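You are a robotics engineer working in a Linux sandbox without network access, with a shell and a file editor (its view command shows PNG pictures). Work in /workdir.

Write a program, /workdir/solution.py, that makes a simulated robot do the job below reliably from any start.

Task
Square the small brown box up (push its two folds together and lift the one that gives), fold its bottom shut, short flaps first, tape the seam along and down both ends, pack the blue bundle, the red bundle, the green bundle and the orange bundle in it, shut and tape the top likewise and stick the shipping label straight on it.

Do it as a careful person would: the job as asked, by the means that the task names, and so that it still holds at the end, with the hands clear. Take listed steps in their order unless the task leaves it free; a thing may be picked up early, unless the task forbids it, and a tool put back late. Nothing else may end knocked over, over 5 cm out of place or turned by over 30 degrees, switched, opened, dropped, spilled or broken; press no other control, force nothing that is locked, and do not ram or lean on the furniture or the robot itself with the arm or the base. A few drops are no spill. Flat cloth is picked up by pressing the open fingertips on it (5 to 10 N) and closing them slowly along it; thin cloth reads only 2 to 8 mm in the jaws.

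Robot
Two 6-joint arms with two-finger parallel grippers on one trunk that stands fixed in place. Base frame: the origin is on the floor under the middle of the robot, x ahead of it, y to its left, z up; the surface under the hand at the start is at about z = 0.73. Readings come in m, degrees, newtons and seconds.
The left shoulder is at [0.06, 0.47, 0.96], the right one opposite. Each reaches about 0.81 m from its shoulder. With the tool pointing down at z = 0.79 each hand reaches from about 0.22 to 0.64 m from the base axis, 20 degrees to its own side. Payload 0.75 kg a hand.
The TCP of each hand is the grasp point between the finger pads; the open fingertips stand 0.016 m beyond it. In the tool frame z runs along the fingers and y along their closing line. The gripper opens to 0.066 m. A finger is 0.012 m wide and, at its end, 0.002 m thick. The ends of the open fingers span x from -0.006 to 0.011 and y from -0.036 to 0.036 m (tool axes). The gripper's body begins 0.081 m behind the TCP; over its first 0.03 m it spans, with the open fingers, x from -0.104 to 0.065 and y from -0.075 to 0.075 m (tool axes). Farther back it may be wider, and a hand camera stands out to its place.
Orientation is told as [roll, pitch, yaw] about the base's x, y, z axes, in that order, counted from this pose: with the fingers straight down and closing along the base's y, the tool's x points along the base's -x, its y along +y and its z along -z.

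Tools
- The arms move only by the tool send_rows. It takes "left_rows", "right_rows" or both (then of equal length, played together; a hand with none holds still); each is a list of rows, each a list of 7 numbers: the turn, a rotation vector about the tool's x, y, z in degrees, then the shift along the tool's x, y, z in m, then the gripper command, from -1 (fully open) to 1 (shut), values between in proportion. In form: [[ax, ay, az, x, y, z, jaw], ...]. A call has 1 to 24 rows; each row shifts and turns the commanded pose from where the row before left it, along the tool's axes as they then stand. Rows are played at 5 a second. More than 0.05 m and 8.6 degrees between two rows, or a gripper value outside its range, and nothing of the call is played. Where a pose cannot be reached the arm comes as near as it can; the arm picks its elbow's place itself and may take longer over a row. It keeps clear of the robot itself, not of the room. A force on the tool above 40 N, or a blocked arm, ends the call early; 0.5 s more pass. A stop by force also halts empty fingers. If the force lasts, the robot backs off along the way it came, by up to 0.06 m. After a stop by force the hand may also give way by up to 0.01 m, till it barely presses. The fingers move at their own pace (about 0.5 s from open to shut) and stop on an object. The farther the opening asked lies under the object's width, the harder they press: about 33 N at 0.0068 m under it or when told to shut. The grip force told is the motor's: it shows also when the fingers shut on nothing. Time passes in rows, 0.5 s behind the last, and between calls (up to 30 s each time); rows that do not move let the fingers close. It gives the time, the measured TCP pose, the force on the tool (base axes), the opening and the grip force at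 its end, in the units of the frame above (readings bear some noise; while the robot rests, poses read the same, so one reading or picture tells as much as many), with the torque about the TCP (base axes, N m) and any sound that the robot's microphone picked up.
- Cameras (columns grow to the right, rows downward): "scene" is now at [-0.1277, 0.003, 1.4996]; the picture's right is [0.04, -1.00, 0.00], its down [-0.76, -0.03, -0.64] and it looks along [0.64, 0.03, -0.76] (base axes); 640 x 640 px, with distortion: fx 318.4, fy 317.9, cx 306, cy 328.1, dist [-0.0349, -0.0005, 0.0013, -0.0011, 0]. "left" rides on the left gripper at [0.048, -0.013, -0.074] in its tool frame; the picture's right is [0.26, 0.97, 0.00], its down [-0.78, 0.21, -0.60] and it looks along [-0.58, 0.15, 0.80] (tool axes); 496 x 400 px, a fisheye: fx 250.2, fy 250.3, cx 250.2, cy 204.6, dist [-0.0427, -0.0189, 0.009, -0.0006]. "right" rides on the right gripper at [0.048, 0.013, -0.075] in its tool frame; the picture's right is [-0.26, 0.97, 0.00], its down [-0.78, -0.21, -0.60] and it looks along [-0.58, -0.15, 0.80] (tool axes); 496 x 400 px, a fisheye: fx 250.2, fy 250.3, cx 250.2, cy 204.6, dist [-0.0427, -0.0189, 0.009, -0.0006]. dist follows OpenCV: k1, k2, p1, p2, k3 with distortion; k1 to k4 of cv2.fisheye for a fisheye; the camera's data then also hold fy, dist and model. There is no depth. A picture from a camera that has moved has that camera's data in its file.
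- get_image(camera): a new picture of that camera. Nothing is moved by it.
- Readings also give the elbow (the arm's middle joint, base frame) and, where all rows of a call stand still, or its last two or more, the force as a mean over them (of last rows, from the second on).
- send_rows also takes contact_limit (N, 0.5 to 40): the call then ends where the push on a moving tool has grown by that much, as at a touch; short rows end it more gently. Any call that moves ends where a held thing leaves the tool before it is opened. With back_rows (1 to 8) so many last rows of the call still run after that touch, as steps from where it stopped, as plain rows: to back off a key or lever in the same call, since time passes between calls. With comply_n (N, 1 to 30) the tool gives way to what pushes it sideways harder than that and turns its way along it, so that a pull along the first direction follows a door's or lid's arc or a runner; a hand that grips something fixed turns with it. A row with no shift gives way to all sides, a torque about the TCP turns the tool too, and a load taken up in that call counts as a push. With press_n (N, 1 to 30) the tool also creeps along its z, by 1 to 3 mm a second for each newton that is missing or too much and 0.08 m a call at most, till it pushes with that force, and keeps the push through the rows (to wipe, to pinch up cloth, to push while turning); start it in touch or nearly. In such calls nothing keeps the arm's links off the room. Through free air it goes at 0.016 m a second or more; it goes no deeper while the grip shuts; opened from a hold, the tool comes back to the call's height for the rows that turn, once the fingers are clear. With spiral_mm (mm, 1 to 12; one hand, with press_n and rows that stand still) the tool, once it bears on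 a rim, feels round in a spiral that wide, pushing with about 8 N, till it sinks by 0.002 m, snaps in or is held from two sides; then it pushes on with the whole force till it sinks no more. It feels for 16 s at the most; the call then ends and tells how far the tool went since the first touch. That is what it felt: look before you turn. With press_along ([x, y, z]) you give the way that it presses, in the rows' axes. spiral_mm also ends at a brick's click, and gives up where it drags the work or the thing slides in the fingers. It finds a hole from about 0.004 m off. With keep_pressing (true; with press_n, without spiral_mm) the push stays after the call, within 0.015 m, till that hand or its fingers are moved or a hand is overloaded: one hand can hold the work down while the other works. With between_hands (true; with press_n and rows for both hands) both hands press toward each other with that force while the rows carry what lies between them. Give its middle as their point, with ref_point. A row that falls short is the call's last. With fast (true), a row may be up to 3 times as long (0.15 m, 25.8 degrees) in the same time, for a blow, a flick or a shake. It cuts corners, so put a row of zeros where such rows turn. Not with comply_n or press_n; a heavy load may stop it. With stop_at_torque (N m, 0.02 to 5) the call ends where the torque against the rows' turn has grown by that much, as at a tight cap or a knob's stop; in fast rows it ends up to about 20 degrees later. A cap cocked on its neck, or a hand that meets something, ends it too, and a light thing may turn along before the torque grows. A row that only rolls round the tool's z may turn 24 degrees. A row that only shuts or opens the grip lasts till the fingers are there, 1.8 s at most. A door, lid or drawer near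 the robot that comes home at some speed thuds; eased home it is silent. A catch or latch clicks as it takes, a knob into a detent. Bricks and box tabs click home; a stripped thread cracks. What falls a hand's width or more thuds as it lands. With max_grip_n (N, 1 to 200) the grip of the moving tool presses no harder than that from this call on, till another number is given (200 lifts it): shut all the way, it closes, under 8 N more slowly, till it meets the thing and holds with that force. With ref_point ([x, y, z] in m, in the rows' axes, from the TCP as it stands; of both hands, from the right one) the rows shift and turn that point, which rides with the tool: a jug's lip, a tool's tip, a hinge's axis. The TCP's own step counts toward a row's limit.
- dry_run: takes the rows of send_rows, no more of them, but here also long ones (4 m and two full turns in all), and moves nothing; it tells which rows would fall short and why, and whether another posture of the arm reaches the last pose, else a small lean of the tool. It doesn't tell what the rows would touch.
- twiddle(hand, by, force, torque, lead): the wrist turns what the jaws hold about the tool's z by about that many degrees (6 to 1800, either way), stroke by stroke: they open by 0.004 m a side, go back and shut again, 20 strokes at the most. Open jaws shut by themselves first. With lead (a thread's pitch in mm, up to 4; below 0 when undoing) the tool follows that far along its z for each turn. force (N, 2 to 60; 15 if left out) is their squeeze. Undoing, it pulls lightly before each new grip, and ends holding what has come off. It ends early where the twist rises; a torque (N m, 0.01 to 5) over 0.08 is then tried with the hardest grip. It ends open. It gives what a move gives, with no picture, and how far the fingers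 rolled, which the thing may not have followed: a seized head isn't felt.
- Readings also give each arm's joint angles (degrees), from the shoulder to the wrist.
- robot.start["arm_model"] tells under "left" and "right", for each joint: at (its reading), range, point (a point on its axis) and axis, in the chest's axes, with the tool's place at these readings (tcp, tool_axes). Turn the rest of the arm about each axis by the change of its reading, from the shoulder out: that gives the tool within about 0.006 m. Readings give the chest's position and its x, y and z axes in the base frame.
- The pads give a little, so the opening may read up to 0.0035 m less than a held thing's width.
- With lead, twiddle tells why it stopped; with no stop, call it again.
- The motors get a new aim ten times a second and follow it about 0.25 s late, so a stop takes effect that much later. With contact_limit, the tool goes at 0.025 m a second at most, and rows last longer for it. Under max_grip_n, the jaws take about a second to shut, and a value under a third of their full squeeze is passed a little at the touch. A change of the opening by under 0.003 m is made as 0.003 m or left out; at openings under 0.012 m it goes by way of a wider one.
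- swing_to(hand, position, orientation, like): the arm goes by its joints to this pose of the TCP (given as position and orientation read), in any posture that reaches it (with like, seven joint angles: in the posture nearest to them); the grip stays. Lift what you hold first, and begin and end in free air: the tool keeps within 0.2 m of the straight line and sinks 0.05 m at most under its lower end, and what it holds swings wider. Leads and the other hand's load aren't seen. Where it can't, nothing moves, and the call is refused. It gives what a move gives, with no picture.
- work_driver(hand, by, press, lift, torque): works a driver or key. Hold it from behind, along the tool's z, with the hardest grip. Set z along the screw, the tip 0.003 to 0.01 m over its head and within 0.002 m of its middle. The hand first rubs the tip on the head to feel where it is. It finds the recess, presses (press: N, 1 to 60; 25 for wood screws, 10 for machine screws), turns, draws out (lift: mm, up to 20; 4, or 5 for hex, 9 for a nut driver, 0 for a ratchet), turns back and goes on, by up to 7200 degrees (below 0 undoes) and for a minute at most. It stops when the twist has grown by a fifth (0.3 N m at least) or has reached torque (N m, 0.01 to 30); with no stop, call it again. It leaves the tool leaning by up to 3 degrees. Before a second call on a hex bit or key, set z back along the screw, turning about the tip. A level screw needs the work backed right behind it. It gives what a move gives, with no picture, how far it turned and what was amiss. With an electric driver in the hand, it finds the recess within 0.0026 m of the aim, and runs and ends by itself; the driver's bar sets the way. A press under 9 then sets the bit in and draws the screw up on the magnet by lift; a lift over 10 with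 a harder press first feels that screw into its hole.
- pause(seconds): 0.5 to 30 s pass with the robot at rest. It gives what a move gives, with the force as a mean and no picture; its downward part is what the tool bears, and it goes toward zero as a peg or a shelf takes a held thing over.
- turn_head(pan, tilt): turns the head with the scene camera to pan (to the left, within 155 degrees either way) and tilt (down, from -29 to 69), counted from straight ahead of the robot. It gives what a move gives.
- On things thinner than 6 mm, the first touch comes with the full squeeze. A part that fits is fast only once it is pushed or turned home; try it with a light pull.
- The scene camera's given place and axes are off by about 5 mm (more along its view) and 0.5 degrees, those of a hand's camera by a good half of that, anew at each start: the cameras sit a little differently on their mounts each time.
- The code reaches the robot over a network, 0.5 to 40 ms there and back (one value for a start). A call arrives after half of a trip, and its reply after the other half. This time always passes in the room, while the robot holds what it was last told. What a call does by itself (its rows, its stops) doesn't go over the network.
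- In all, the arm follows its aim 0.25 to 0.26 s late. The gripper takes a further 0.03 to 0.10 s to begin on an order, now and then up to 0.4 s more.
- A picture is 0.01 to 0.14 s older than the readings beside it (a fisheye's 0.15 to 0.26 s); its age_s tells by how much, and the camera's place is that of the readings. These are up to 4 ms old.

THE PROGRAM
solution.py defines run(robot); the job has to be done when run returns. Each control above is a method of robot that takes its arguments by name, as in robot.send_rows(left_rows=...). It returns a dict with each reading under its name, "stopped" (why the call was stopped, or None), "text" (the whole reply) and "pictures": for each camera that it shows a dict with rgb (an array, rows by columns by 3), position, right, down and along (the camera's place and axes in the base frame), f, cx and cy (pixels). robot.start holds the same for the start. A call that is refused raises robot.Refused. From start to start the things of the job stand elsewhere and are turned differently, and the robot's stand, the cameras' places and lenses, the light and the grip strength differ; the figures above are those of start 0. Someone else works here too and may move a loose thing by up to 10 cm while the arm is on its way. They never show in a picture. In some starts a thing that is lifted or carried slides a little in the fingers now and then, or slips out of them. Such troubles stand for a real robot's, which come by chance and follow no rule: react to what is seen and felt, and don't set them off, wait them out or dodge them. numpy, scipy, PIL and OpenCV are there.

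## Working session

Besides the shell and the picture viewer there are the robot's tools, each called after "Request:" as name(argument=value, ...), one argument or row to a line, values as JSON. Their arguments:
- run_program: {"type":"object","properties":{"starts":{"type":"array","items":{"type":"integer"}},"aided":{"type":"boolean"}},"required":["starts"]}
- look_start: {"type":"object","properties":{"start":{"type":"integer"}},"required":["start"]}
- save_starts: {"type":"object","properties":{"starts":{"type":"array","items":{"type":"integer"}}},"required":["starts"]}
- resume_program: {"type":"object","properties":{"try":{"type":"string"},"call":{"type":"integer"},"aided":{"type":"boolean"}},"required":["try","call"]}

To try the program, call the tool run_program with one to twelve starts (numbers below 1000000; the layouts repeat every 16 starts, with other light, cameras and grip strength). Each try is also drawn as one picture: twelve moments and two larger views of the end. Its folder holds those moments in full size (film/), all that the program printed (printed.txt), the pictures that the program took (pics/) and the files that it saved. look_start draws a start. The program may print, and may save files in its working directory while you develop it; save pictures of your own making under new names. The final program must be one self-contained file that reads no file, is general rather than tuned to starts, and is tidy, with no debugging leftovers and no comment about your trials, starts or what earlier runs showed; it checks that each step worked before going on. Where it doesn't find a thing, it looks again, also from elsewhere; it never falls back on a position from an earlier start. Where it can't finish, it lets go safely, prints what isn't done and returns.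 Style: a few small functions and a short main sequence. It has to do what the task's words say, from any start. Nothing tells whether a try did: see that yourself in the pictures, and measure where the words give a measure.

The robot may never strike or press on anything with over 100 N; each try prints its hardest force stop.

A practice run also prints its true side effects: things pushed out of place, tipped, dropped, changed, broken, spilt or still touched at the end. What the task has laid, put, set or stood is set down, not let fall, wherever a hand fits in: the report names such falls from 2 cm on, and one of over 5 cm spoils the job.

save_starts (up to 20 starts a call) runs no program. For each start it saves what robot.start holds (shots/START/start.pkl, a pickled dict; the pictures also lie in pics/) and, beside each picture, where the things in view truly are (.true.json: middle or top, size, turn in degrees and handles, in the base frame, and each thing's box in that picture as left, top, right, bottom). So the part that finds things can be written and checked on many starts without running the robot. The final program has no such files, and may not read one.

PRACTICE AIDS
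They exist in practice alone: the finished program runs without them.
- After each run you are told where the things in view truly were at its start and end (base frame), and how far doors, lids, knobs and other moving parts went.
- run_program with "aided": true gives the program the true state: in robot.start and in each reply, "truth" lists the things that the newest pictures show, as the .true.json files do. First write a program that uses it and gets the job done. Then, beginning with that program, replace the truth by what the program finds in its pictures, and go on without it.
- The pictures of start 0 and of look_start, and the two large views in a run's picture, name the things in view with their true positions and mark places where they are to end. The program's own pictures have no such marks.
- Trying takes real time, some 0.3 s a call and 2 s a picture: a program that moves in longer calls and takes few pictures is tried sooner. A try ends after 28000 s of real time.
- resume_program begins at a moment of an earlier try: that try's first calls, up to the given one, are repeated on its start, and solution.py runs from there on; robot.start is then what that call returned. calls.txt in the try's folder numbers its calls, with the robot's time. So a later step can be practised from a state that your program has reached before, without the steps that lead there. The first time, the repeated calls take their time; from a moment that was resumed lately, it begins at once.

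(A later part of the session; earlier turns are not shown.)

```bash
cd /workdir && cat runs/083_start19/out.txt 2>/dev/null | head -80; ls runs/083_start19; wc -l dev/*.py
```

```text
-0.26 1 70 0.06:0.951 0.1:0.946 0.14:0.865 0.16:0.855 0.18:0.852 0.2:- 0.23:-
-0.26 1 60 0.06:0.969 0.1:0.966 0.14:0.877 0.16:0.86 0.18:0.852 0.2:- 0.23:-
-0.26 1 45 0.06:1.01 0.1:0.994 0.14:0.979 0.16:0.871 0.18:0.854 0.2:- 0.23:-
-0.26 -1 70 0.06:0.951 0.1:0.946 0.14:0.865 0.16:0.855 0.18:0.852 0.2:- 0.23:-
-0.26 -1 60 0.06:0.969 0.1:0.966 0.14:0.899 0.16:0.889 0.18:0.855 0.2:- 0.23:-
-0.26 -1 45 0.06:1.01 0.1:0.994 0.14:0.979 0.16:0.905 0.18:0.867 0.2:- 0.23:-
-0.45 1 70 0.06:1.073 0.1:1.022 0.14:0.946 0.16:0.924 0.18:0.899 0.2:- 0.23:-
-0.45 1 60 0.06:0.814 0.1:1.02 0.14:0.946 0.16:0.924 0.18:0.899 0.2:- 0.23:-
-0.45 1 45 0.06:0.831 0.1:1.073 0.14:1.028? 0.16:1.035? 0.18:1.042? 0.2:1.046? 0.23:1.052?
-0.45 -1 70 0.06:0.864? 0.1:0.826? 0.14:0.946 0.16:0.924 0.18:0.899 0.2:- 0.23:-
-0.45 -1 60 0.06:0.943? 0.1:0.893? 0.14:0.848? 0.16:0.818? 0.18:0.899 0.2:- 0.23:-
-0.45 -1 45 0.06:0.827 0.1:1.071 0.14:1.019 0.16:1.029? 0.18:1.041? 0.2:1.051? 0.23:1.052?
right hand would fall short: row 2 (row 2: the arm can't take that pose from this posture; short by 0.252 m and 0.0 degrees; another posture of the arm reaches the last pose)
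calls.txt
film
film.png
log.pkl
out.txt
pics
printed.txt
solution.py
   122 dev/base.py
    12 dev/crop.py
    77 dev/devtools.py
    13 dev/ed.py
     9 dev/ends.py
    53 dev/fake.py
   182 dev/find.py
    36 dev/layouts.py
    57 dev/main.py
    18 dev/mont.py
   264 dev/motion.py
    45 dev/off.py
    29 dev/reach.py
   316 dev/s1.py
   566 dev/s2.py
     8 dev/see.py
    19 dev/slides.py
   244 dev/steps.py
    26 dev/stroke.py
     9 dev/t1.py
    20 dev/t2.py
     5 dev/t3.py
    48 dev/trace.py
   181 dev/vision.py
  2359 total
```

```bash
cd /workdir && cat dev/base.py dev/motion.py
```

```text
from contextlib import suppress
from types import SimpleNamespace

import cv2
import numpy as np
from scipy.ndimage import convolve1d
from scipy.spatial.transform import Rotation as Rot

HANDS = ("left", "right")
DOWN = np.diag([-1.0, 1.0, -1.0])
X, Y, Z = np.eye(3)


def unit(v):
    v = np.asarray(v, float)
    return v / np.linalg.norm(v)


def turned(vector):
    return cv2.Rodrigues(np.asarray(vector, float))[0]


def rot(axis, deg):
    return turned(unit(axis) * np.radians(deg))


def pose(p=(0, 0, 0), R=None):
    T = np.eye(4)
    T[:3, 3] = p
    if R is not None:
        T[:3, :3] = R
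    return T


def inv(T):
    return pose(-T[:3, :3].T @ T[:3, 3], T[:3, :3].T)


def at(T, p):
    return np.asarray(p, float) @ T[:3, :3].T + T[:3, 3]


def shifted(T, d):
    return pose(T[:3, 3] + d, T[:3, :3])


def rpy(o):
    return Rot.from_euler("xyz", o, degrees=True).as_matrix() @ DOWN


def angles(R):
    return Rot.from_matrix(R @ DOWN).as_euler("xyz", degrees=True)


def rotvec(R):
    return cv2.Rodrigues(R)[0].ravel()


def aim(z, x=None, y=None):
    """Tool axes with the fingers along z and the x or y axis as near as can be to the one given."""
    z = unit(z)
    x = np.cross(y, z) if x is None else np.asarray(x, float) - z * np.dot(x, z)
    x = unit(x)
    return np.column_stack([x, np.cross(z, x), z])


def heading(T):
    return np.degrees(np.arctan2(T[1, 0], T[0, 0]))


def blend(A, B, s):
    turn = turned(s * rotvec(A[:3, :3].T @ B[:3, :3]))
    return pose(A[:3, 3] + s * (B[:3, 3] - A[:3, 3]), A[:3, :3] @ turn)


def gap(A, B):
    return np.linalg.norm(A[:3, 3] - B[:3, 3]), np.degrees(np.linalg.norm(rotvec(A[:3, :3].T @ B[:3, :3])))


UPPER, FORE, HAND_LENGTH, KINK = np.hypot(0.3, 0.06), 0.3, 0.2, np.degrees(np.arctan2(0.06, 0.3))
LIMITS = np.array([[-175, 175], [-104, 70], [20, 178], [-175, 175], [-105, 126], [-175, 175]], float)
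SIDE = {"left": -1, "right": 1}


def shoulder(h):
    return np.array([0.06, -0.47 * SIDE[h], 0.96])


def links(h, q):
    """Points and axes of the six joints, and the tool's pose, at these joint angles."""
    s = SIDE[h]
    R1 = rot(Z, s * q[0])
    R2 = R1 @ rot(Y, q[1])
    elbow = shoulder(h) + R2 @ [0.06, 0, 0.3]
    R3 = R2 @ rot(Y, q[2])
    wrist = elbow + FORE * R3[:, 2]
    R4 = R3 @ rot(Z, s * q[3])
    R5 = R4 @ rot(Y, q[4])
    R6 = R5 @ rot(Z, s * q[5])
    points = np.array([shoulder(h), shoulder(h), elbow, wrist, wrist, wrist])
    axes = np.array([s * Z, R1[:, 1], R1[:, 1], s * R3[:, 2], R4[:, 1], s * R5[:, 2]])
    return points, axes, pose(wrist + HAND_LENGTH * R6[:, 2], R6)


def postures(h, T):
    """Joint angles with the elbow up that put the tool at T: the two ways of the wrist."""
    s = SIDE[h]
    w = T[:3, 3] - HAND_LENGTH * T[:3, 2] - shoulder(h)
    d = np.linalg.norm(w)
    c = (d * d - UPPER ** 2 - FORE ** 2) / (2 * UPPER * FORE)
    if abs(c) >= 1:
        return []
    bend = np.arccos(c)
    lean = np.arctan2(np.hypot(w[0], w[1]), w[2]) - np.arctan2(FORE * np.sin(bend), UPPER + FORE * c)
    q1, q2, q3 = np.degrees(np.arctan2(w[1], w[0])), np.degrees(lean) - KINK, np.degrees(bend) + KINK
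    M = (rot(Z, q1) @ rot(Y, q2 + q3)).T @ T[:3, :3]
    a, b, g = np.degrees([np.arctan2(M[1, 2], M[0, 2]), np.arccos(np.clip(M[2, 2], -1, 1)), np.arctan2(M[2, 1], -M[2, 0])])
    return [np.array([s * q1, q2, q3, wrap(s * (a + k)), sign * b, wrap(s * (g + k))]) for k, sign in ((0, 1), (180, -1))]


def wrap(deg, period=360.0):
    return (deg + period / 2) % period - period / 2


MOST_LEAD = np.array([2.5, 1.0, 1.0, 1.5, 1.2, 1.0])
GIVE = np.array([0.73, 0.22, 0.25, 1.2, 0.6, 2.5])


class Failed(Exception):
    """A step that could not be done."""


def require(condition, trouble):
    if not condition:
        raise Failed(trouble)


def weight(h, q):
    """The moment of the arm's own weight about each joint, in units of its own."""
    points, axes, T = links(h, q)
    masses = ((0.9, points[2], 1), (1.0, points[3], 2), (1.2, points[3] + 0.1 * T[:3, 2], 5))
    return sum(m * np.einsum("ij,ij->i", np.cross(c - points, -Z), axes) * (np.arange(6) <= last) for m, c, last in masses)


def lag(h, q, way):
    """How far each joint comes to rest behind its command, after moving this way."""
    g = weight(h, q)
    return way * np.array([0.3, 0.08 + 0.55 * abs(g[1]), 0.46, 0.17, 0.14, 0.28]) - g * [0, 1.03, 0.85, 4.2, 3.5, 0]


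def along(way, s):
    i = min(int(s), len(way) - 2)
    return blend(way[i], way[i + 1], s - i)


def branch(h, way, near=None):
    """The degrees left to the joints' limits along a way, and the posture to begin it in."""
    path = [along(way, s) for s in np.linspace(0, len(way) - 1, 6 * len(way) - 5)] if len(way) > 1 else way
    found = [postures(h, T) for T in path]
    if not all(found):
        return -99.0, None
    ranked = []
    for first in found[0]:
        qs = [first]
        for options in found[1:]:
            qs.append(min((qs[-1] + wrap(q - qs[-1]) for q in options), key=lambda q: np.abs(q - qs[-1]).sum()))
        room = np.minimum(qs - LIMITS[:, 0], LIMITS[:, 1] - qs).min()
        ranked.append((min(room, 12) - (0 if near is None else np.abs(first - near).sum() / 500), room, first))
    return max(ranked, key=lambda b: b[0])[1:]


def corners(*spans):
    return np.array(np.meshgrid(*spans)).reshape(3, -1).T


HAND = np.vstack([corners((-0.003, 0.009), (-0.036, 0.036), 0.017), corners((-0.026, 0.028), (-0.059, 0.059), -0.045),
                  corners((-0.035, 0.02), (-0.075, 0.075), (-0.1, -0.068)), corners((-0.11, -0.06), (-0.022, 0.022), (-0.135, -0.09)),
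                  corners(0.062, (-0.03, 0.03), (-0.09, -0.065)), corners((-0.04, 0.04), (-0.04, 0.04), -0.23)])
REACH = 0.595
PARKED = np.array([0.0, -11, 104, 0, 87, 0])


class Arm:
    def __init__(self, name):
        self.name = name
        self.jaw = self.told_jaw = -1.0
        self.way, self.offset = np.zeros((2, 6))
        self.held, self.home, self.clear = np.zeros((0, 3)), None, 0.965
        self.reset(None, None, None)

    def true(self, q):
        return links(self.name, q + self.offset)[2]

    def correct(self, offset):
        self.offset = offset
        self.goal = self.true(self.q)

    def lowest(self, T):
        return at(T, np.vstack([HAND, self.held]))[:, 2].min()

    def drawn_in(self, T):
        """T, shifted toward the shoulder if the arm is too short for it."""
        out = at(T, -HAND_LENGTH * Z) - shoulder(self.name)
        spare = np.sqrt(max(REACH ** 2 - out[2] ** 2, 0)) / np.hypot(*out[:2]) - 1
        return shifted(T, min(spare, 0) * out * [1, 1, 0])

    def aloft(self, T):
        """T, raised till the hand is above everything on the table."""
        return self.drawn_in(shifted(T, max(0, self.clear - self.lowest(T)) * Z))

    def solve(self, T, near):
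        found = postures(self.name, T)
        require(found, f"the {self.name} hand does not reach {np.round(T[:3, 3], 3)}")
        return min((q - self.offset for q in found), key=lambda q: np.abs(q - near).sum())

    def follow(self, path):
        qs = [self.q]
        for T in path:
            qs.append(self.solve(T, qs[-1]))
        return np.array(qs[1:])

    def commands(self, path):
        """The poses to command for a path, with the joints' friction, sag and give under the load allowed for."""
        qs, told = self.follow(path), [self.told]
        for i, q in enumerate(qs, 1):
            points, axes, T = links(self.name, q)
            load, trim = (old + (new - old) * i / len(qs) for old, new in zip(self.lead, (self.load, self.trim)))
            give = GIVE * np.einsum("ij,ij->i", np.cross(T[:3, 3] - points, load), axes)
            self.way, self.q = np.clip(self.way + (q - self.q) / 0.2, -1, 1), q
            told.append(links(self.name, q + lag(self.name, q, self.way) + trim + give)[2])
        self.goal, self.told, self.lead = path[-1], told[-1], (self.load, self.trim)
        return told

    def reset(self, q, goal, told):
        self.q, self.goal, self.told = q, goal, told
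        self.lead = self.load, self.trim = np.zeros(3), np.zeros(6)


def row(A, B, jaw):
    step = inv(A) @ B
    return [*map(float, np.degrees(rotvec(step[:3, :3]))), *map(float, step[:3, 3]), float(jaw)]


class Rig:
    """The robot with what its hands were last told."""

    def __init__(self, robot):
        self.robot = robot
        self.read = dict(robot.start)
        self.arm, self.mount, self.heard = {h: Arm(h) for h in HANDS}, {}, ""

    def call(self, name, **args):
        reply = getattr(self.robot, name)(**args)
        self.read.update(reply)
        self.heard += reply.get("heard") or ""
        return reply

    def reading(self, h):
        return pose(self.read[h + "_position"], rpy(self.read[h + "_orientation"]))

    def joints(self, h):
        coarse = np.delete(self.read[h + "_joint angles"], 2)
        fine = [q for q in postures(h, self.reading(h)) if np.abs(q - coarse).max() < 0.5]
        return fine[0] if fine else coarse

    def pose(self, h):
        return self.arm[h].true(self.joints(h))

    def goal(self, h):
        return self.arm[h].goal

    def force(self, h):
        return np.array(self.read[h + "_contact_force"])

    def opening(self, h):
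        return self.read[h + "_opening"]

    def picture(self, camera):
        return self.call("get_image", camera=camera)["pictures"][camera]

    def swing(self, h, q):
        """Goes to a posture by the joints, through free air; this also makes the commanded pose known."""
        arm, now = self.arm[h], self.joints(h)
        way = np.clip((q - now) / 2, -1, 1)
        told = links(h, q + lag(h, q, way))[2]
        try:
            stopped = self.call("swing_to", hand=h, position=told[:3, 3].tolist(), orientation=angles(told[:3, :3]).tolist(),
                                like=np.insert(q, 2, 0).tolist())["stopped"]
        except self.robot.Refused:
            if arm.goal is None:
                raise
            return self.move(**{h: [arm.true(p) for p in np.linspace(now, q, 25)[1:]]})
        arm.way = way
        arm.reset(q, arm.true(q), told)
        if stopped:
            self.halt([h], stopped)

    def travel(self, h, q):
        """Raises the hand and swings it to a posture, turning the wrist off to the side where it would dip."""
        arm = self.arm[h]
        if arm.goal is not None and arm.lowest(arm.goal) < arm.clear - 0.005:
            self.relax(h)
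            self.move(**{h: arm.aloft(arm.goal)})
        now = self.joints(h)
        old, new = (np.r_[PARKED[:3], p[3:]] for p in (now, q))
        for route in ([now, q], [now, new, q], [now, old, q], [now, old, new, q]):
            if min(arm.lowest(arm.true(p)) for a, b in zip(route, route[1:]) for p in np.linspace(a, b, 15)) > arm.clear - 0.02:
                break
        for a, b in zip(route, route[1:]):
            for p in np.linspace(a, b, int(np.abs(b - a)[:5].max() / 65) + 2)[1:]:
                self.swing(h, p)

    def enter(self, h, way):
        """Comes down on the first pose of a way, in the posture that can follow all of it."""
        above = self.arm[h].aloft(way[0])
        room, q = branch(h, [above] + way, self.joints(h))
        require(room >= 0, f"the {h} arm cannot follow its way")
        self.travel(h, q - self.arm[h].offset)
        if gap(above, way[0])[0] > 0.001:
            self.move(**{h: way[0]})

    def play(self, paths):
        """Sends rows that take the hands through the poses of their paths."""
        told = {h: self.arm[h].commands(path) for h, path in paths.items()}
        sizes = np.max([[np.max(np.divide(gap(A, B), [0.048, 8.3])) for A, B in zip(t, t[1:])] for t in told.values()], axis=0)
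        marks = np.concatenate([[0]] + [i + np.linspace(0, 1, int(size) + 2)[1:] for i, size in enumerate(sizes)])
        jaws = {h: np.linspace(self.arm[h].told_jaw, self.arm[h].jaw, len(marks)) for h in paths}
        for first in range(0, len(marks) - 1, 24):
            line = {h: [along(t, s) for s in marks[first:first + 25]] for h, t in told.items()}
            reply = self.call("send_rows", **{h + "_rows": list(map(row, poses, poses[1:], jaws[h][first + 1:])) for h, poses in line.items()})
            for h in paths:
                self.arm[h].told_jaw = self.arm[h].jaw
            if reply["stopped"] or "out of reach" in reply["text"]:
                self.halt(paths, reply["stopped"] or "a pose is out of reach")

    def halt(self, hands, reason):
        """After a stop the hands are told to be where they are."""
        for h in hands:
            q = self.joints(h)
            self.arm[h].reset(q, self.pose(h), links(h, q + lag(h, q, 0))[2])
        raise Failed(reason)

    def move(self, speed=0.18, spin=35.0, **ways):
        """Takes the hands through their waypoints together."""
        ways = {h: [self.goal(h)] + (list(w) if isinstance(w, list) else [w]) for h, w in ways.items()}
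        legs = max(len(w) for w in ways.values()) - 1
        ways = {h: w + [w[-1]] * (legs + 1 - len(w)) for h, w in ways.items()}
        marks = np.linspace(0, legs, legs * max(1, 24 // legs) + 1)
        cost = np.full(len(marks) - 1, 1e-6)
        for h, w in ways.items():
            path = [along(w, s) for s in marks]
            turns = np.abs(np.diff(self.arm[h].follow(path), axis=0)).max(axis=1)
            cost = np.max([cost, turns / 60, *(np.array([gap(A, B) for A, B in zip(path, path[1:])]) / [speed, spin]).T], axis=0)
        clock = np.concatenate([[0], np.cumsum(cost)])
        where = np.interp(np.linspace(0, clock[-1], int(np.ceil(clock[-1] * 5)) + 1)[1:], clock, marks)
        self.play({h: [along(w, s) for s in where] for h, w in ways.items()})

    def settle(self, *hands, within=0.0015, tries=3):
        """Trims the joints till the hands, in free air, rest at their goals."""
        for _ in range(tries):
            off = [h for h in hands if np.dot(gap(self.pose(h), self.goal(h)), [1, 0.001]) > within]
            if not off:
                return
            for h in off:
                arm = self.arm[h]
                miss = arm.q - self.joints(h)
                arm.way = np.where(np.abs(miss) > 0.12, np.clip(arm.way + np.sign(miss), -1, 1), arm.way)
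                arm.trim = np.clip(arm.trim + 0.8 * miss, -3, 3)
            self.play({h: [self.goal(h)] for h in off})

    def insist(self, *hands, gain=0.8):
        """Makes up for the joints' give under a load, from the next move on."""
        for h in hands:
            arm = self.arm[h]
            arm.trim = np.clip(arm.trim + gain * (arm.q - self.joints(h)), -MOST_LEAD, MOST_LEAD)

    def relax(self, *hands):
        for h in hands:
            self.arm[h].trim, self.arm[h].load = np.zeros(6), np.zeros(3)

    def grip(self, force=200, **jaws):
        for h, jaw in jaws.items():
            self.arm[h].jaw = self.arm[h].told_jaw = jaw
        rows = {h + "_rows": [[0.0] * 6 + [float(jaw)]] for h, jaw in jaws.items()}
        for _ in range(2):
            self.call("send_rows", max_grip_n=force, **rows)
```

```bash
cd /workdir && cat dev/s1.py dev/main.py dev/t3.py
```

```text
def tip(p, R, aside=0.0):
    """The tool with the end of its fingers at p; with aside, of the finger that stands so far along its y."""
    return pose(np.asarray(p, float) - R @ [0.003, aside, 0.016], R)


def leaning(toward, deg):
    """The fingers' direction when the hand leans this far from upright toward a level direction."""
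    return -unit(toward) * np.sin(np.radians(deg)) - Z * np.cos(np.radians(deg))


def jaw_for(opening):
    return float(np.clip(1 - opening / 0.033, -1, 1))


def near(A, B, shift, turn):
    return np.all(np.less(gap(A, B), [shift, turn]))


def easiest(h, ways, enough=14):
    """The first of these ways that leaves the arm's joints enough room, or else the roomiest."""
    tried = []
    for way in ways:
        tried.append((branch(h, way)[0], way))
        if tried[-1][0] >= enough:
            break
    return max(tried, key=lambda t: t[0])[1]


def park(rig, *hands):
    for h in hands or HANDS:
        rig.travel(h, PARKED)


def rise(rig, height, *hands):
    rig.relax(*hands)
    rig.move(speed=0.08, **{h: rig.arm[h].drawn_in(shifted(rig.goal(h), height * Z)) for h in hands})


def seek(rig, what, finder, **stations):
    """What the finder sees in the scene picture or, failing that, in the hands' pictures from these stations as well."""
    found, share = finder(look(rig, "scene"))
    if what != 'box': print('   seek', what, round(share, 2))
    if share < 0.5:
        views = [view for h, postures in stations.items() for view in survey(rig, h, postures)] + look(rig, "scene")
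        found, share = max((finder(views[i:] + views[:i]) for i in range(len(views))), key=lambda found: found[1])
    require(share >= 0.35, f"the {what} was not found")
    return found


def expect(seen, **changes):
    """Notes a state in which the box may be found next."""
    seen.likely.append(seen.box.but(**changes))


def locate(rig, seen):
    """Finds the box, as it was or in one of the states expected."""
    def finder(views):
        found = [find_box(views, box) for box in [seen.box] + seen.likely]
        print('   locate', rig.n, [(round(float(s), 2), round(b.opening), b.upper.round().astype(int).tolist()) for b, s in found])
        return max(found, key=lambda found: found[1])
    park(rig)
    seen.box, seen.likely = seek(rig, "box", finder, left=SURVEY[::4], right=SURVEY[::4]), []
    for arm in rig.arm.values():
        arm.clear = max(0.965, rim(seen.box.blocks)[:, 2].max() + 0.03)
    return seen.box


def reach_for_box(rig, seen, planner):
    """Brings the hands to the beginning of their ways round the box; anew if it is moved meanwhile."""
    for _ in range(3):
        ways = planner(seen.box.T)
        for h, way in ways.items():
            rig.enter(h, way)
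        rig.settle(*ways)
        box, share = find_box(look(rig, "scene"), seen.box)
        if share < 0.5 or near(box.T, seen.box.T, 0.008, 4):
            return ways
        locate(rig, seen)
    raise Failed("the box does not stay in its place")


def take_bearings(rig, seen):
    """Calibrates arms and cameras on the flat box and finds the things of the job."""
    for h in HANDS:
        rig.swing(h, PARKED)
    rig.grip(left=-1, right=-1)
    rig.call("turn_head", pan=0, tilt=52)
    views = look(rig, "scene")
    seen.box = find_box(views, seen.box, 0.2, 42)[0]
    views += survey(rig, "left", SURVEY) + survey(rig, "right", SURVEY)
    require(near(find_box(look(rig, "scene"), seen.box)[0].T, seen.box.T, 0.003, 1), "the box was moved")
    seen.box, seen.table = calibrate(rig, views, seen.box), table_corner(views[0])
    seen.label, seen.gun = seek(rig, "label", find_label, right=SURVEY), seek(rig, "tape gun", find_gun, right=SURVEY)
    survey_bundles(rig, seen, COLOURS, views[1:1 + len(SURVEY)])


def survey_bundles(rig, seen, colours, views=()):
    views = [*views, *survey(rig, "left", OVER_BUNDLES), *look(rig, "scene")]
    found = find_bundles(views, colours)
    print('   bundles', rig.n, {c: round(float(s), 3) for c, (T, s) in found.items()})
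    for colour, (T, score) in found.items():
        require(score > 0.02, f"the {colour} bundle was not found")
        seen.bundles[colour] = T


def rim(blocks):
    return spots(blocks, *ribs(blocks, 0.025)[:2])


def spacing(points, blocks):
    """The least level distance from the points to upright blocks; below naught inside of one."""
    least = np.full(points.shape[:-2], 1.0)
    for B, half in blocks:
        d = np.abs(at(inv(B), points)[..., :2]) - half[:2]
        least = np.minimum(least, (np.linalg.norm(np.maximum(d, 0), axis=-1) + np.minimum(d.max(axis=-1), 0)).min(axis=-1))
    return least


def level(T):
    """An upright frame on the table under the box, with y along the box's x."""
    return pose([*T[:2, 3], TABLE], rot(Z, heading(T) - 90))


BUNDLE_GRIP = pose([-0.008, 0, 0.05], aim(leaning(X, 14), x=X))


def grasp_way(T):
    """The left hand's way down on a standing bundle; for a far one the hand leans toward its shoulder."""
    def way(turn, roll):
        B = slid(T, 0, 0, turn)
        G = B @ BUNDLE_GRIP
        G = pose(G[:3, 3], rot(B[:3, 0], roll * np.sign(B[:3, 1] @ (T[:3, 3] - shoulder("left")))) @ G[:3, :3])
        return [G @ pose([0, 0, -0.06]), G, shifted(G, 0.03 * Z)]
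    turns = sorted((0, 180), key=lambda turn: slid(T, 0, 0, turn)[:3, 0] @ (T[:3, 3] - shoulder("left") + 0.2 * Y))
    return easiest("left", (way(turn, roll) for roll in (0, 8, 16, 24) for turn in turns))


def take_bundle(rig, seen, colour):
    """Grips a bundle from above."""
    for _ in range(3):
        rig.grip(left=jaw_for(0.06))
        way = grasp_way(seen.bundles[colour])
        rig.enter("left", way)
        views = look(rig, "left", "scene")
        T, score = bundle_near(views, wires(views), colour, seen.bundles[colour])
        if score > 0.02 and near(T, seen.bundles[colour], 0.015, 8):
            rig.settle("left")
            rig.move(speed=0.06, left=way[1])
            rig.grip(left=1)
            if 0.031 < rig.opening("left") < 0.044:
                return note_bundle(rig, seen.bundles[colour], inv(seen.bundles[colour]) @ way[1])
            release(rig, "left")
        survey_bundles(rig, seen, list(seen.bundles))
    raise Failed(f"the {colour} bundle could not be taken")


def note_bundle(rig, home, grip):
    rig.arm["left"].held = at(inv(grip), rim([(pose(), BUNDLE / 2)]))
    rig.arm["left"].home = [shifted(home, height * Z) @ grip for height in (0.03, 0)]
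    return grip


def release(rig, h):
    """Opens the hand by a little and draws it back."""
    rig.relax(h)
    rig.grip(**{h: jaw_for(rig.opening(h) + 0.014)})
    rig.arm[h].held, rig.arm[h].home = np.zeros((0, 3)), None
    rig.move(speed=0.06, **{h: rig.arm[h].drawn_in(rig.goal(h) @ pose(-0.04 * Z))})


def put_back(rig, h):
    """Sets what the hand carries down where it was taken."""
    way = rig.arm[h].home
    rig.enter(h, way)
    rig.move(speed=0.1, **{h: way[-2]})
    rig.settle(h)
    rig.move(speed=0.04, **{h: shifted(way[-1], -0.002 * Z)})
    release(rig, h)


def free_spot(seen, colour, kept_clear):
    """The nearest free place for a bundle, and how high it has to be lifted on the straight way there."""
    T, (front, left) = seen.bundles[colour], seen.table
    others = [(B, BUNDLE / 2) for name, B in seen.bundles.items() if name != colour]
    shifts, spots = corners(np.arange(0.28, 0.63, 0.01), np.arange(0.1, left - 0.03, 0.01), T[2, 3]) - T[:3, 3], []
    for turn in (0, 15, -15, 30, -30, 60, -60, 90):
        way = [rim([(slid(T, 0, 0, s * turn), BUNDLE * [0.5, 0.5, 0.1])]) + s * shifts[:, None] for s in np.linspace(0, 1, 6)]
        room = [spacing(points, others + [(level(seen.box.T), [0.143, FOLD])]) for points in way]
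        lifts = np.where(np.min(room, axis=0) < min(room[0][0] - 0.001, 0.012), 0.12, 0.008)
        lack = np.sum(np.maximum([0.032 - spacing(way[-1], others), 0.015 - room[-1], 0.003 - spacing(way[-1], kept_clear),
                                  front - 0.02 - way[-1][..., 0].min(axis=1), way[-1][..., 1].max(axis=1) - left - 0.02,
                                  np.linalg.norm((T[:3, 3] + shifts - shoulder("left"))[:, :2], axis=1) - 0.56], 0), axis=0)
        cost = np.linalg.norm(shifts, axis=1) + abs(turn) / 1000 + 2 * lifts + 50 * lack
        spots.append((cost.min(), slid(T, *shifts[cost.argmin(), :2], turn), lifts[cost.argmin()]))
    return min(spots, key=lambda spot: spot[0])[1:]


def move_aside(rig, seen, colour, kept_clear):
    if near(free_spot(seen, colour, kept_clear)[0], seen.bundles[colour], 0.005, 5):
        return
    grip = take_bundle(rig, seen, colour)
    T, (goal, lift) = seen.bundles[colour], free_spot(seen, colour, kept_clear)
    rig.arm["left"].load = 2.5 * Z
    rig.move(speed=0.08, left=[shifted(B, lift * Z) @ grip for B in (T, blend(T, goal, 0.5), goal)])
    rig.settle("left")
    rig.relax("left")
    seen.bundles[colour] = goal
    rig.move(speed=0.05, left=goal @ grip)
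    release(rig, "left")


HOOK = -0.025


def squaring_room(T):
    """The room that the flat box and the hands at its folds need."""
    return placed(level(T), [(pose(), [0.155, FOLD + 0.012]), (pose([0, FOLD, 0]), [0.1, 0.103]), (pose([HOOK + 0.005, 0.03, 0]), [0.04, FOLD + 0.105])])


def drag(rig, seen, goal):
    """Slides the flat box over the table under the fingertips."""
    def planner(T):
        holds = {h: tip([0, -0.1 * SIDE[h], 0.011], rot(X, 12 * SIDE[h]) @ DOWN) for h in HANDS}
        places = [shifted(level(T), 0.05 * Z)] + [blend(level(T), level(goal), s) for s in (0, 0.5, 1)]
        return {h: [P @ holds[h] for P in places] for h in HANDS}
    rig.grip(left=1, right=1)
    ways = reach_for_box(rig, seen, planner)
    for h, way in ways.items():
        rig.arm[h].load = -5 * Z
    rig.move(speed=0.05, **{h: way[1] for h, way in ways.items()})
    for h, way in ways.items():
        rig.arm[h].load = -5 * Z + 2 * unit(way[3][:3, 3] - way[1][:3, 3])
    rig.move(**{h: way[1] for h, way in ways.items()})
    rig.move(speed=0.05, spin=15, **{h: way[2:] for h, way in ways.items()})
    rise(rig, 0.05, *HANDS)


def make_room(rig, seen):
    """Sets bundles aside and slides the flat box till the hands have room at both folds."""
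    for _ in range(5):
        feeder = rim(placed(seen.label, FEEDER))
        goal = next(T for T in (lying(0.4, y) for y in np.arange(-0.08, 0.3, 0.005)) if spacing(feeder, squaring_room(T)) > 0.008)
        room = squaring_room(goal) + [(pose([0.4, 0, 0]), [0.2, 0.17])]
        for colour in sorted(seen.bundles, key=lambda colour: -seen.bundles[colour][1, 3]):
            if spacing(rim([(seen.bundles[colour], BUNDLE / 2)]), room) < 0:
                move_aside(rig, seen, colour, room)
        if near(level(locate(rig, seen).T), level(goal), 0.01, 2.5):
            return
        drag(rig, seen, goal)
    raise Failed("no room could be made round the box")


OPENING = ((0, 12, 28), (0, 25, 28), (2, 25, 28), (6, 25, 28), (11, 23, 28), (16, 21, 28), (22, 18, 28), (30, 14, 28), (40, 10, 28),
           (50, 7, 30), (60, 5, 34), (70, 4, 39), (80, 3, 42))


def at_folds(flat, angle, heights, roll=28, spare=0.0):
    """The left hand's shut tips against the fold that stays down, the right hand's outer pad on the one that rises."""
    cos, last, sin = *np.cos(np.radians([angle, min(angle, 80)])), np.sin(np.radians(angle))
    left = [HOOK, FOLD - 2 * HALF[1] * (1 - last) + spare, heights["left"] + 0.008 * sin]
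    right = [HOOK, 2 * HALF[1] * (last - cos) - FOLD - spare, heights["right"] + 2 * HALF[1] * sin]
    return {"left": flat @ tip(left, rot(X, -roll) @ DOWN, -0.002), "right": flat @ tip(right, rot(X, 14) @ DOWN, -0.033)}


def lift_fold(rig, flat, heights, steps):
    """Pushes the folds together while the right one is led along its arc; tells how far apart they are then."""
    for angle, force, roll in steps:
        for h in HANDS:
            rig.arm[h].load = force * SIDE[h] * flat[:3, :3] @ rot(X, -0.4 * angle) @ Y
        rig.move(speed=0.03, **at_folds(flat, angle, heights, roll))
    return np.linalg.norm(at(rig.pose("left"), [0, -0.002, 0.016]) - at(rig.pose("right"), [0, -0.033, 0.016]))


def hook_folds(rig, seen, height):
    """Feels for the table beside the folds and sets the fingers against them; tells the heights to work at."""
    def beside(T, z):
        return at_folds(level(T), 0, dict.fromkeys(HANDS, z), spare=0.01)
    rig.grip(left=1, right=-1)
    reach_for_box(rig, seen, lambda T: {h: [beside(T, z)[h] for z in (0.04, 0)] for h in HANDS})
    rig.move(speed=0.03, **beside(seen.box.T, -0.005))
    heights = {h: rig.pose(h)[2, 3] - T[2, 3] + (height if h == "right" else -0.001) for h, T in beside(seen.box.T, 0).items()}
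    rig.move(speed=0.03, **at_folds(level(seen.box.T), 0, heights, spare=0.006))
    rig.settle("right", within=0.001)
    rig.move(speed=0.02, **at_folds(level(seen.box.T), 0, heights, spare=-0.002))
    return heights


def square_up(rig, seen):
    """Pushes the folds together, lifts the one that gives and bends the box past square, so that it stays open."""
    if seen.box.opening > 60:
        return
    for height in (0.0108, 0.012, 0.0095, 0.013):
        make_room(rig, seen)
        heights, flat = hook_folds(rig, seen, height), level(seen.box.T)
        if 0.012 < lift_fold(rig, flat, heights, OPENING[:2]) - lift_fold(rig, flat, heights, OPENING[2:9]) < 0.045:
            break
        lift_fold(rig, flat, heights, [(angle, 8, roll) for angle, _, roll in OPENING[8::-2]])
        rig.relax(*HANDS)
        rig.move(speed=0.04, **at_folds(flat, 0, heights, spare=0.012))
    else:
        raise Failed("the box does not open")
    expect(seen, T=shifted(seen.box.T, flat[:3, 1] * (2 * HALF[1] * np.cos(np.radians(80)) - HALF[1])), opening=90)
    lift_fold(rig, flat, heights, OPENING[9:])
    rig.relax(*HANDS)
    heights["right"] -= 0.021
    shear = [at_folds(flat, angle, heights)["right"] for angle in (82, 90, 100, 110, 120, 130)]
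    rig.move(speed=0.03, right=shear[0])
    rig.move(speed=0.04, left=shifted(rig.goal("left"), 0.025 * Y + 0.005 * Z))
    park(rig, "left")
    rig.move(speed=0.05, right=shear[1:])
    rig.call("pause", seconds=8)
    rig.move(speed=0.05, right=shear[:0:-1])
    rise(rig, 0.05, "right")
    require(locate(rig, seen).opening > 60, "the box does not stay open")


def let_go(rig):
    """Frees the hands, sets down what one of them still carries, and parks them."""
    carrying = [h for h in HANDS if rig.arm[h].home and rig.opening(h) > 0.01]
    for h in carrying:
        rise(rig, 0.04, h)
    for h in HANDS:
        if h not in carrying and rig.goal(h) is not None and not near(rig.goal(h), rig.arm[h].true(PARKED), 0.01, 5):
            release(rig, h)
            park(rig, h)
    for h in carrying:
        put_back(rig, h)
        park(rig, h)


def attempt(rig, seen, step, *details):
    """Does a step; after trouble it lets go, looks at the box anew and tries again."""
    for again in range(5):
        try:
            if again:
                let_go(rig)
                locate(rig, seen)
            step(rig, seen, *details)
            return True
        except (Failed, rig.robot.Refused) as trouble:
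            print(f"Trouble in {step.__name__}: {trouble}", rig.n)
    return False


def stand_for_tape(rig, seen, depth, weight):
    stand_up(rig, seen, taping_place(seen, depth), weight)


JOB = [("find the things", take_bearings),
       ("square the box up", square_up),
       ("stand it bottom up", stand_for_tape, TUBE, 0),
       ("fold its bottom shut", shut_bottom),
       ("tape its bottom", tape_seam),
       ("lay it down", lay_down),
       ("stand it on its bottom", stand_up, resting(0.36, 0.03, 90, 0, LID)),
       *((f"pack the {colour} bundle", pack, colour, slot) for colour, slot in zip(COLOURS, SLOTS)),
       ("turn it for the tape", stand_for_tape, LID, 10),
       ("fold its top shut", shut_top),
       ("tape its top", tape_seam),
       ("stick the label on", stick_label),
       ("lay the tape gun back", return_gun)]


def work(rig, seen, job):
    for i, (_, *step) in enumerate(job):
        if not attempt(rig, seen, *step):
            print("Not done:", "; ".join(name for name, *_ in job[i:]))
            with suppress(Failed, rig.robot.Refused):
                let_go(rig)
            return
    print("All done.")
@guarded
def run(robot):
    rig, seen = Rig(robot), SimpleNamespace(box=Box(lying(0.43, -0.05), 2), likely=[], bundles={}, borrowed={})
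    work(rig, seen, JOB)
    if seen.box.upper.min() > 75: inspect(rig, seen); look(rig, "scene")
```

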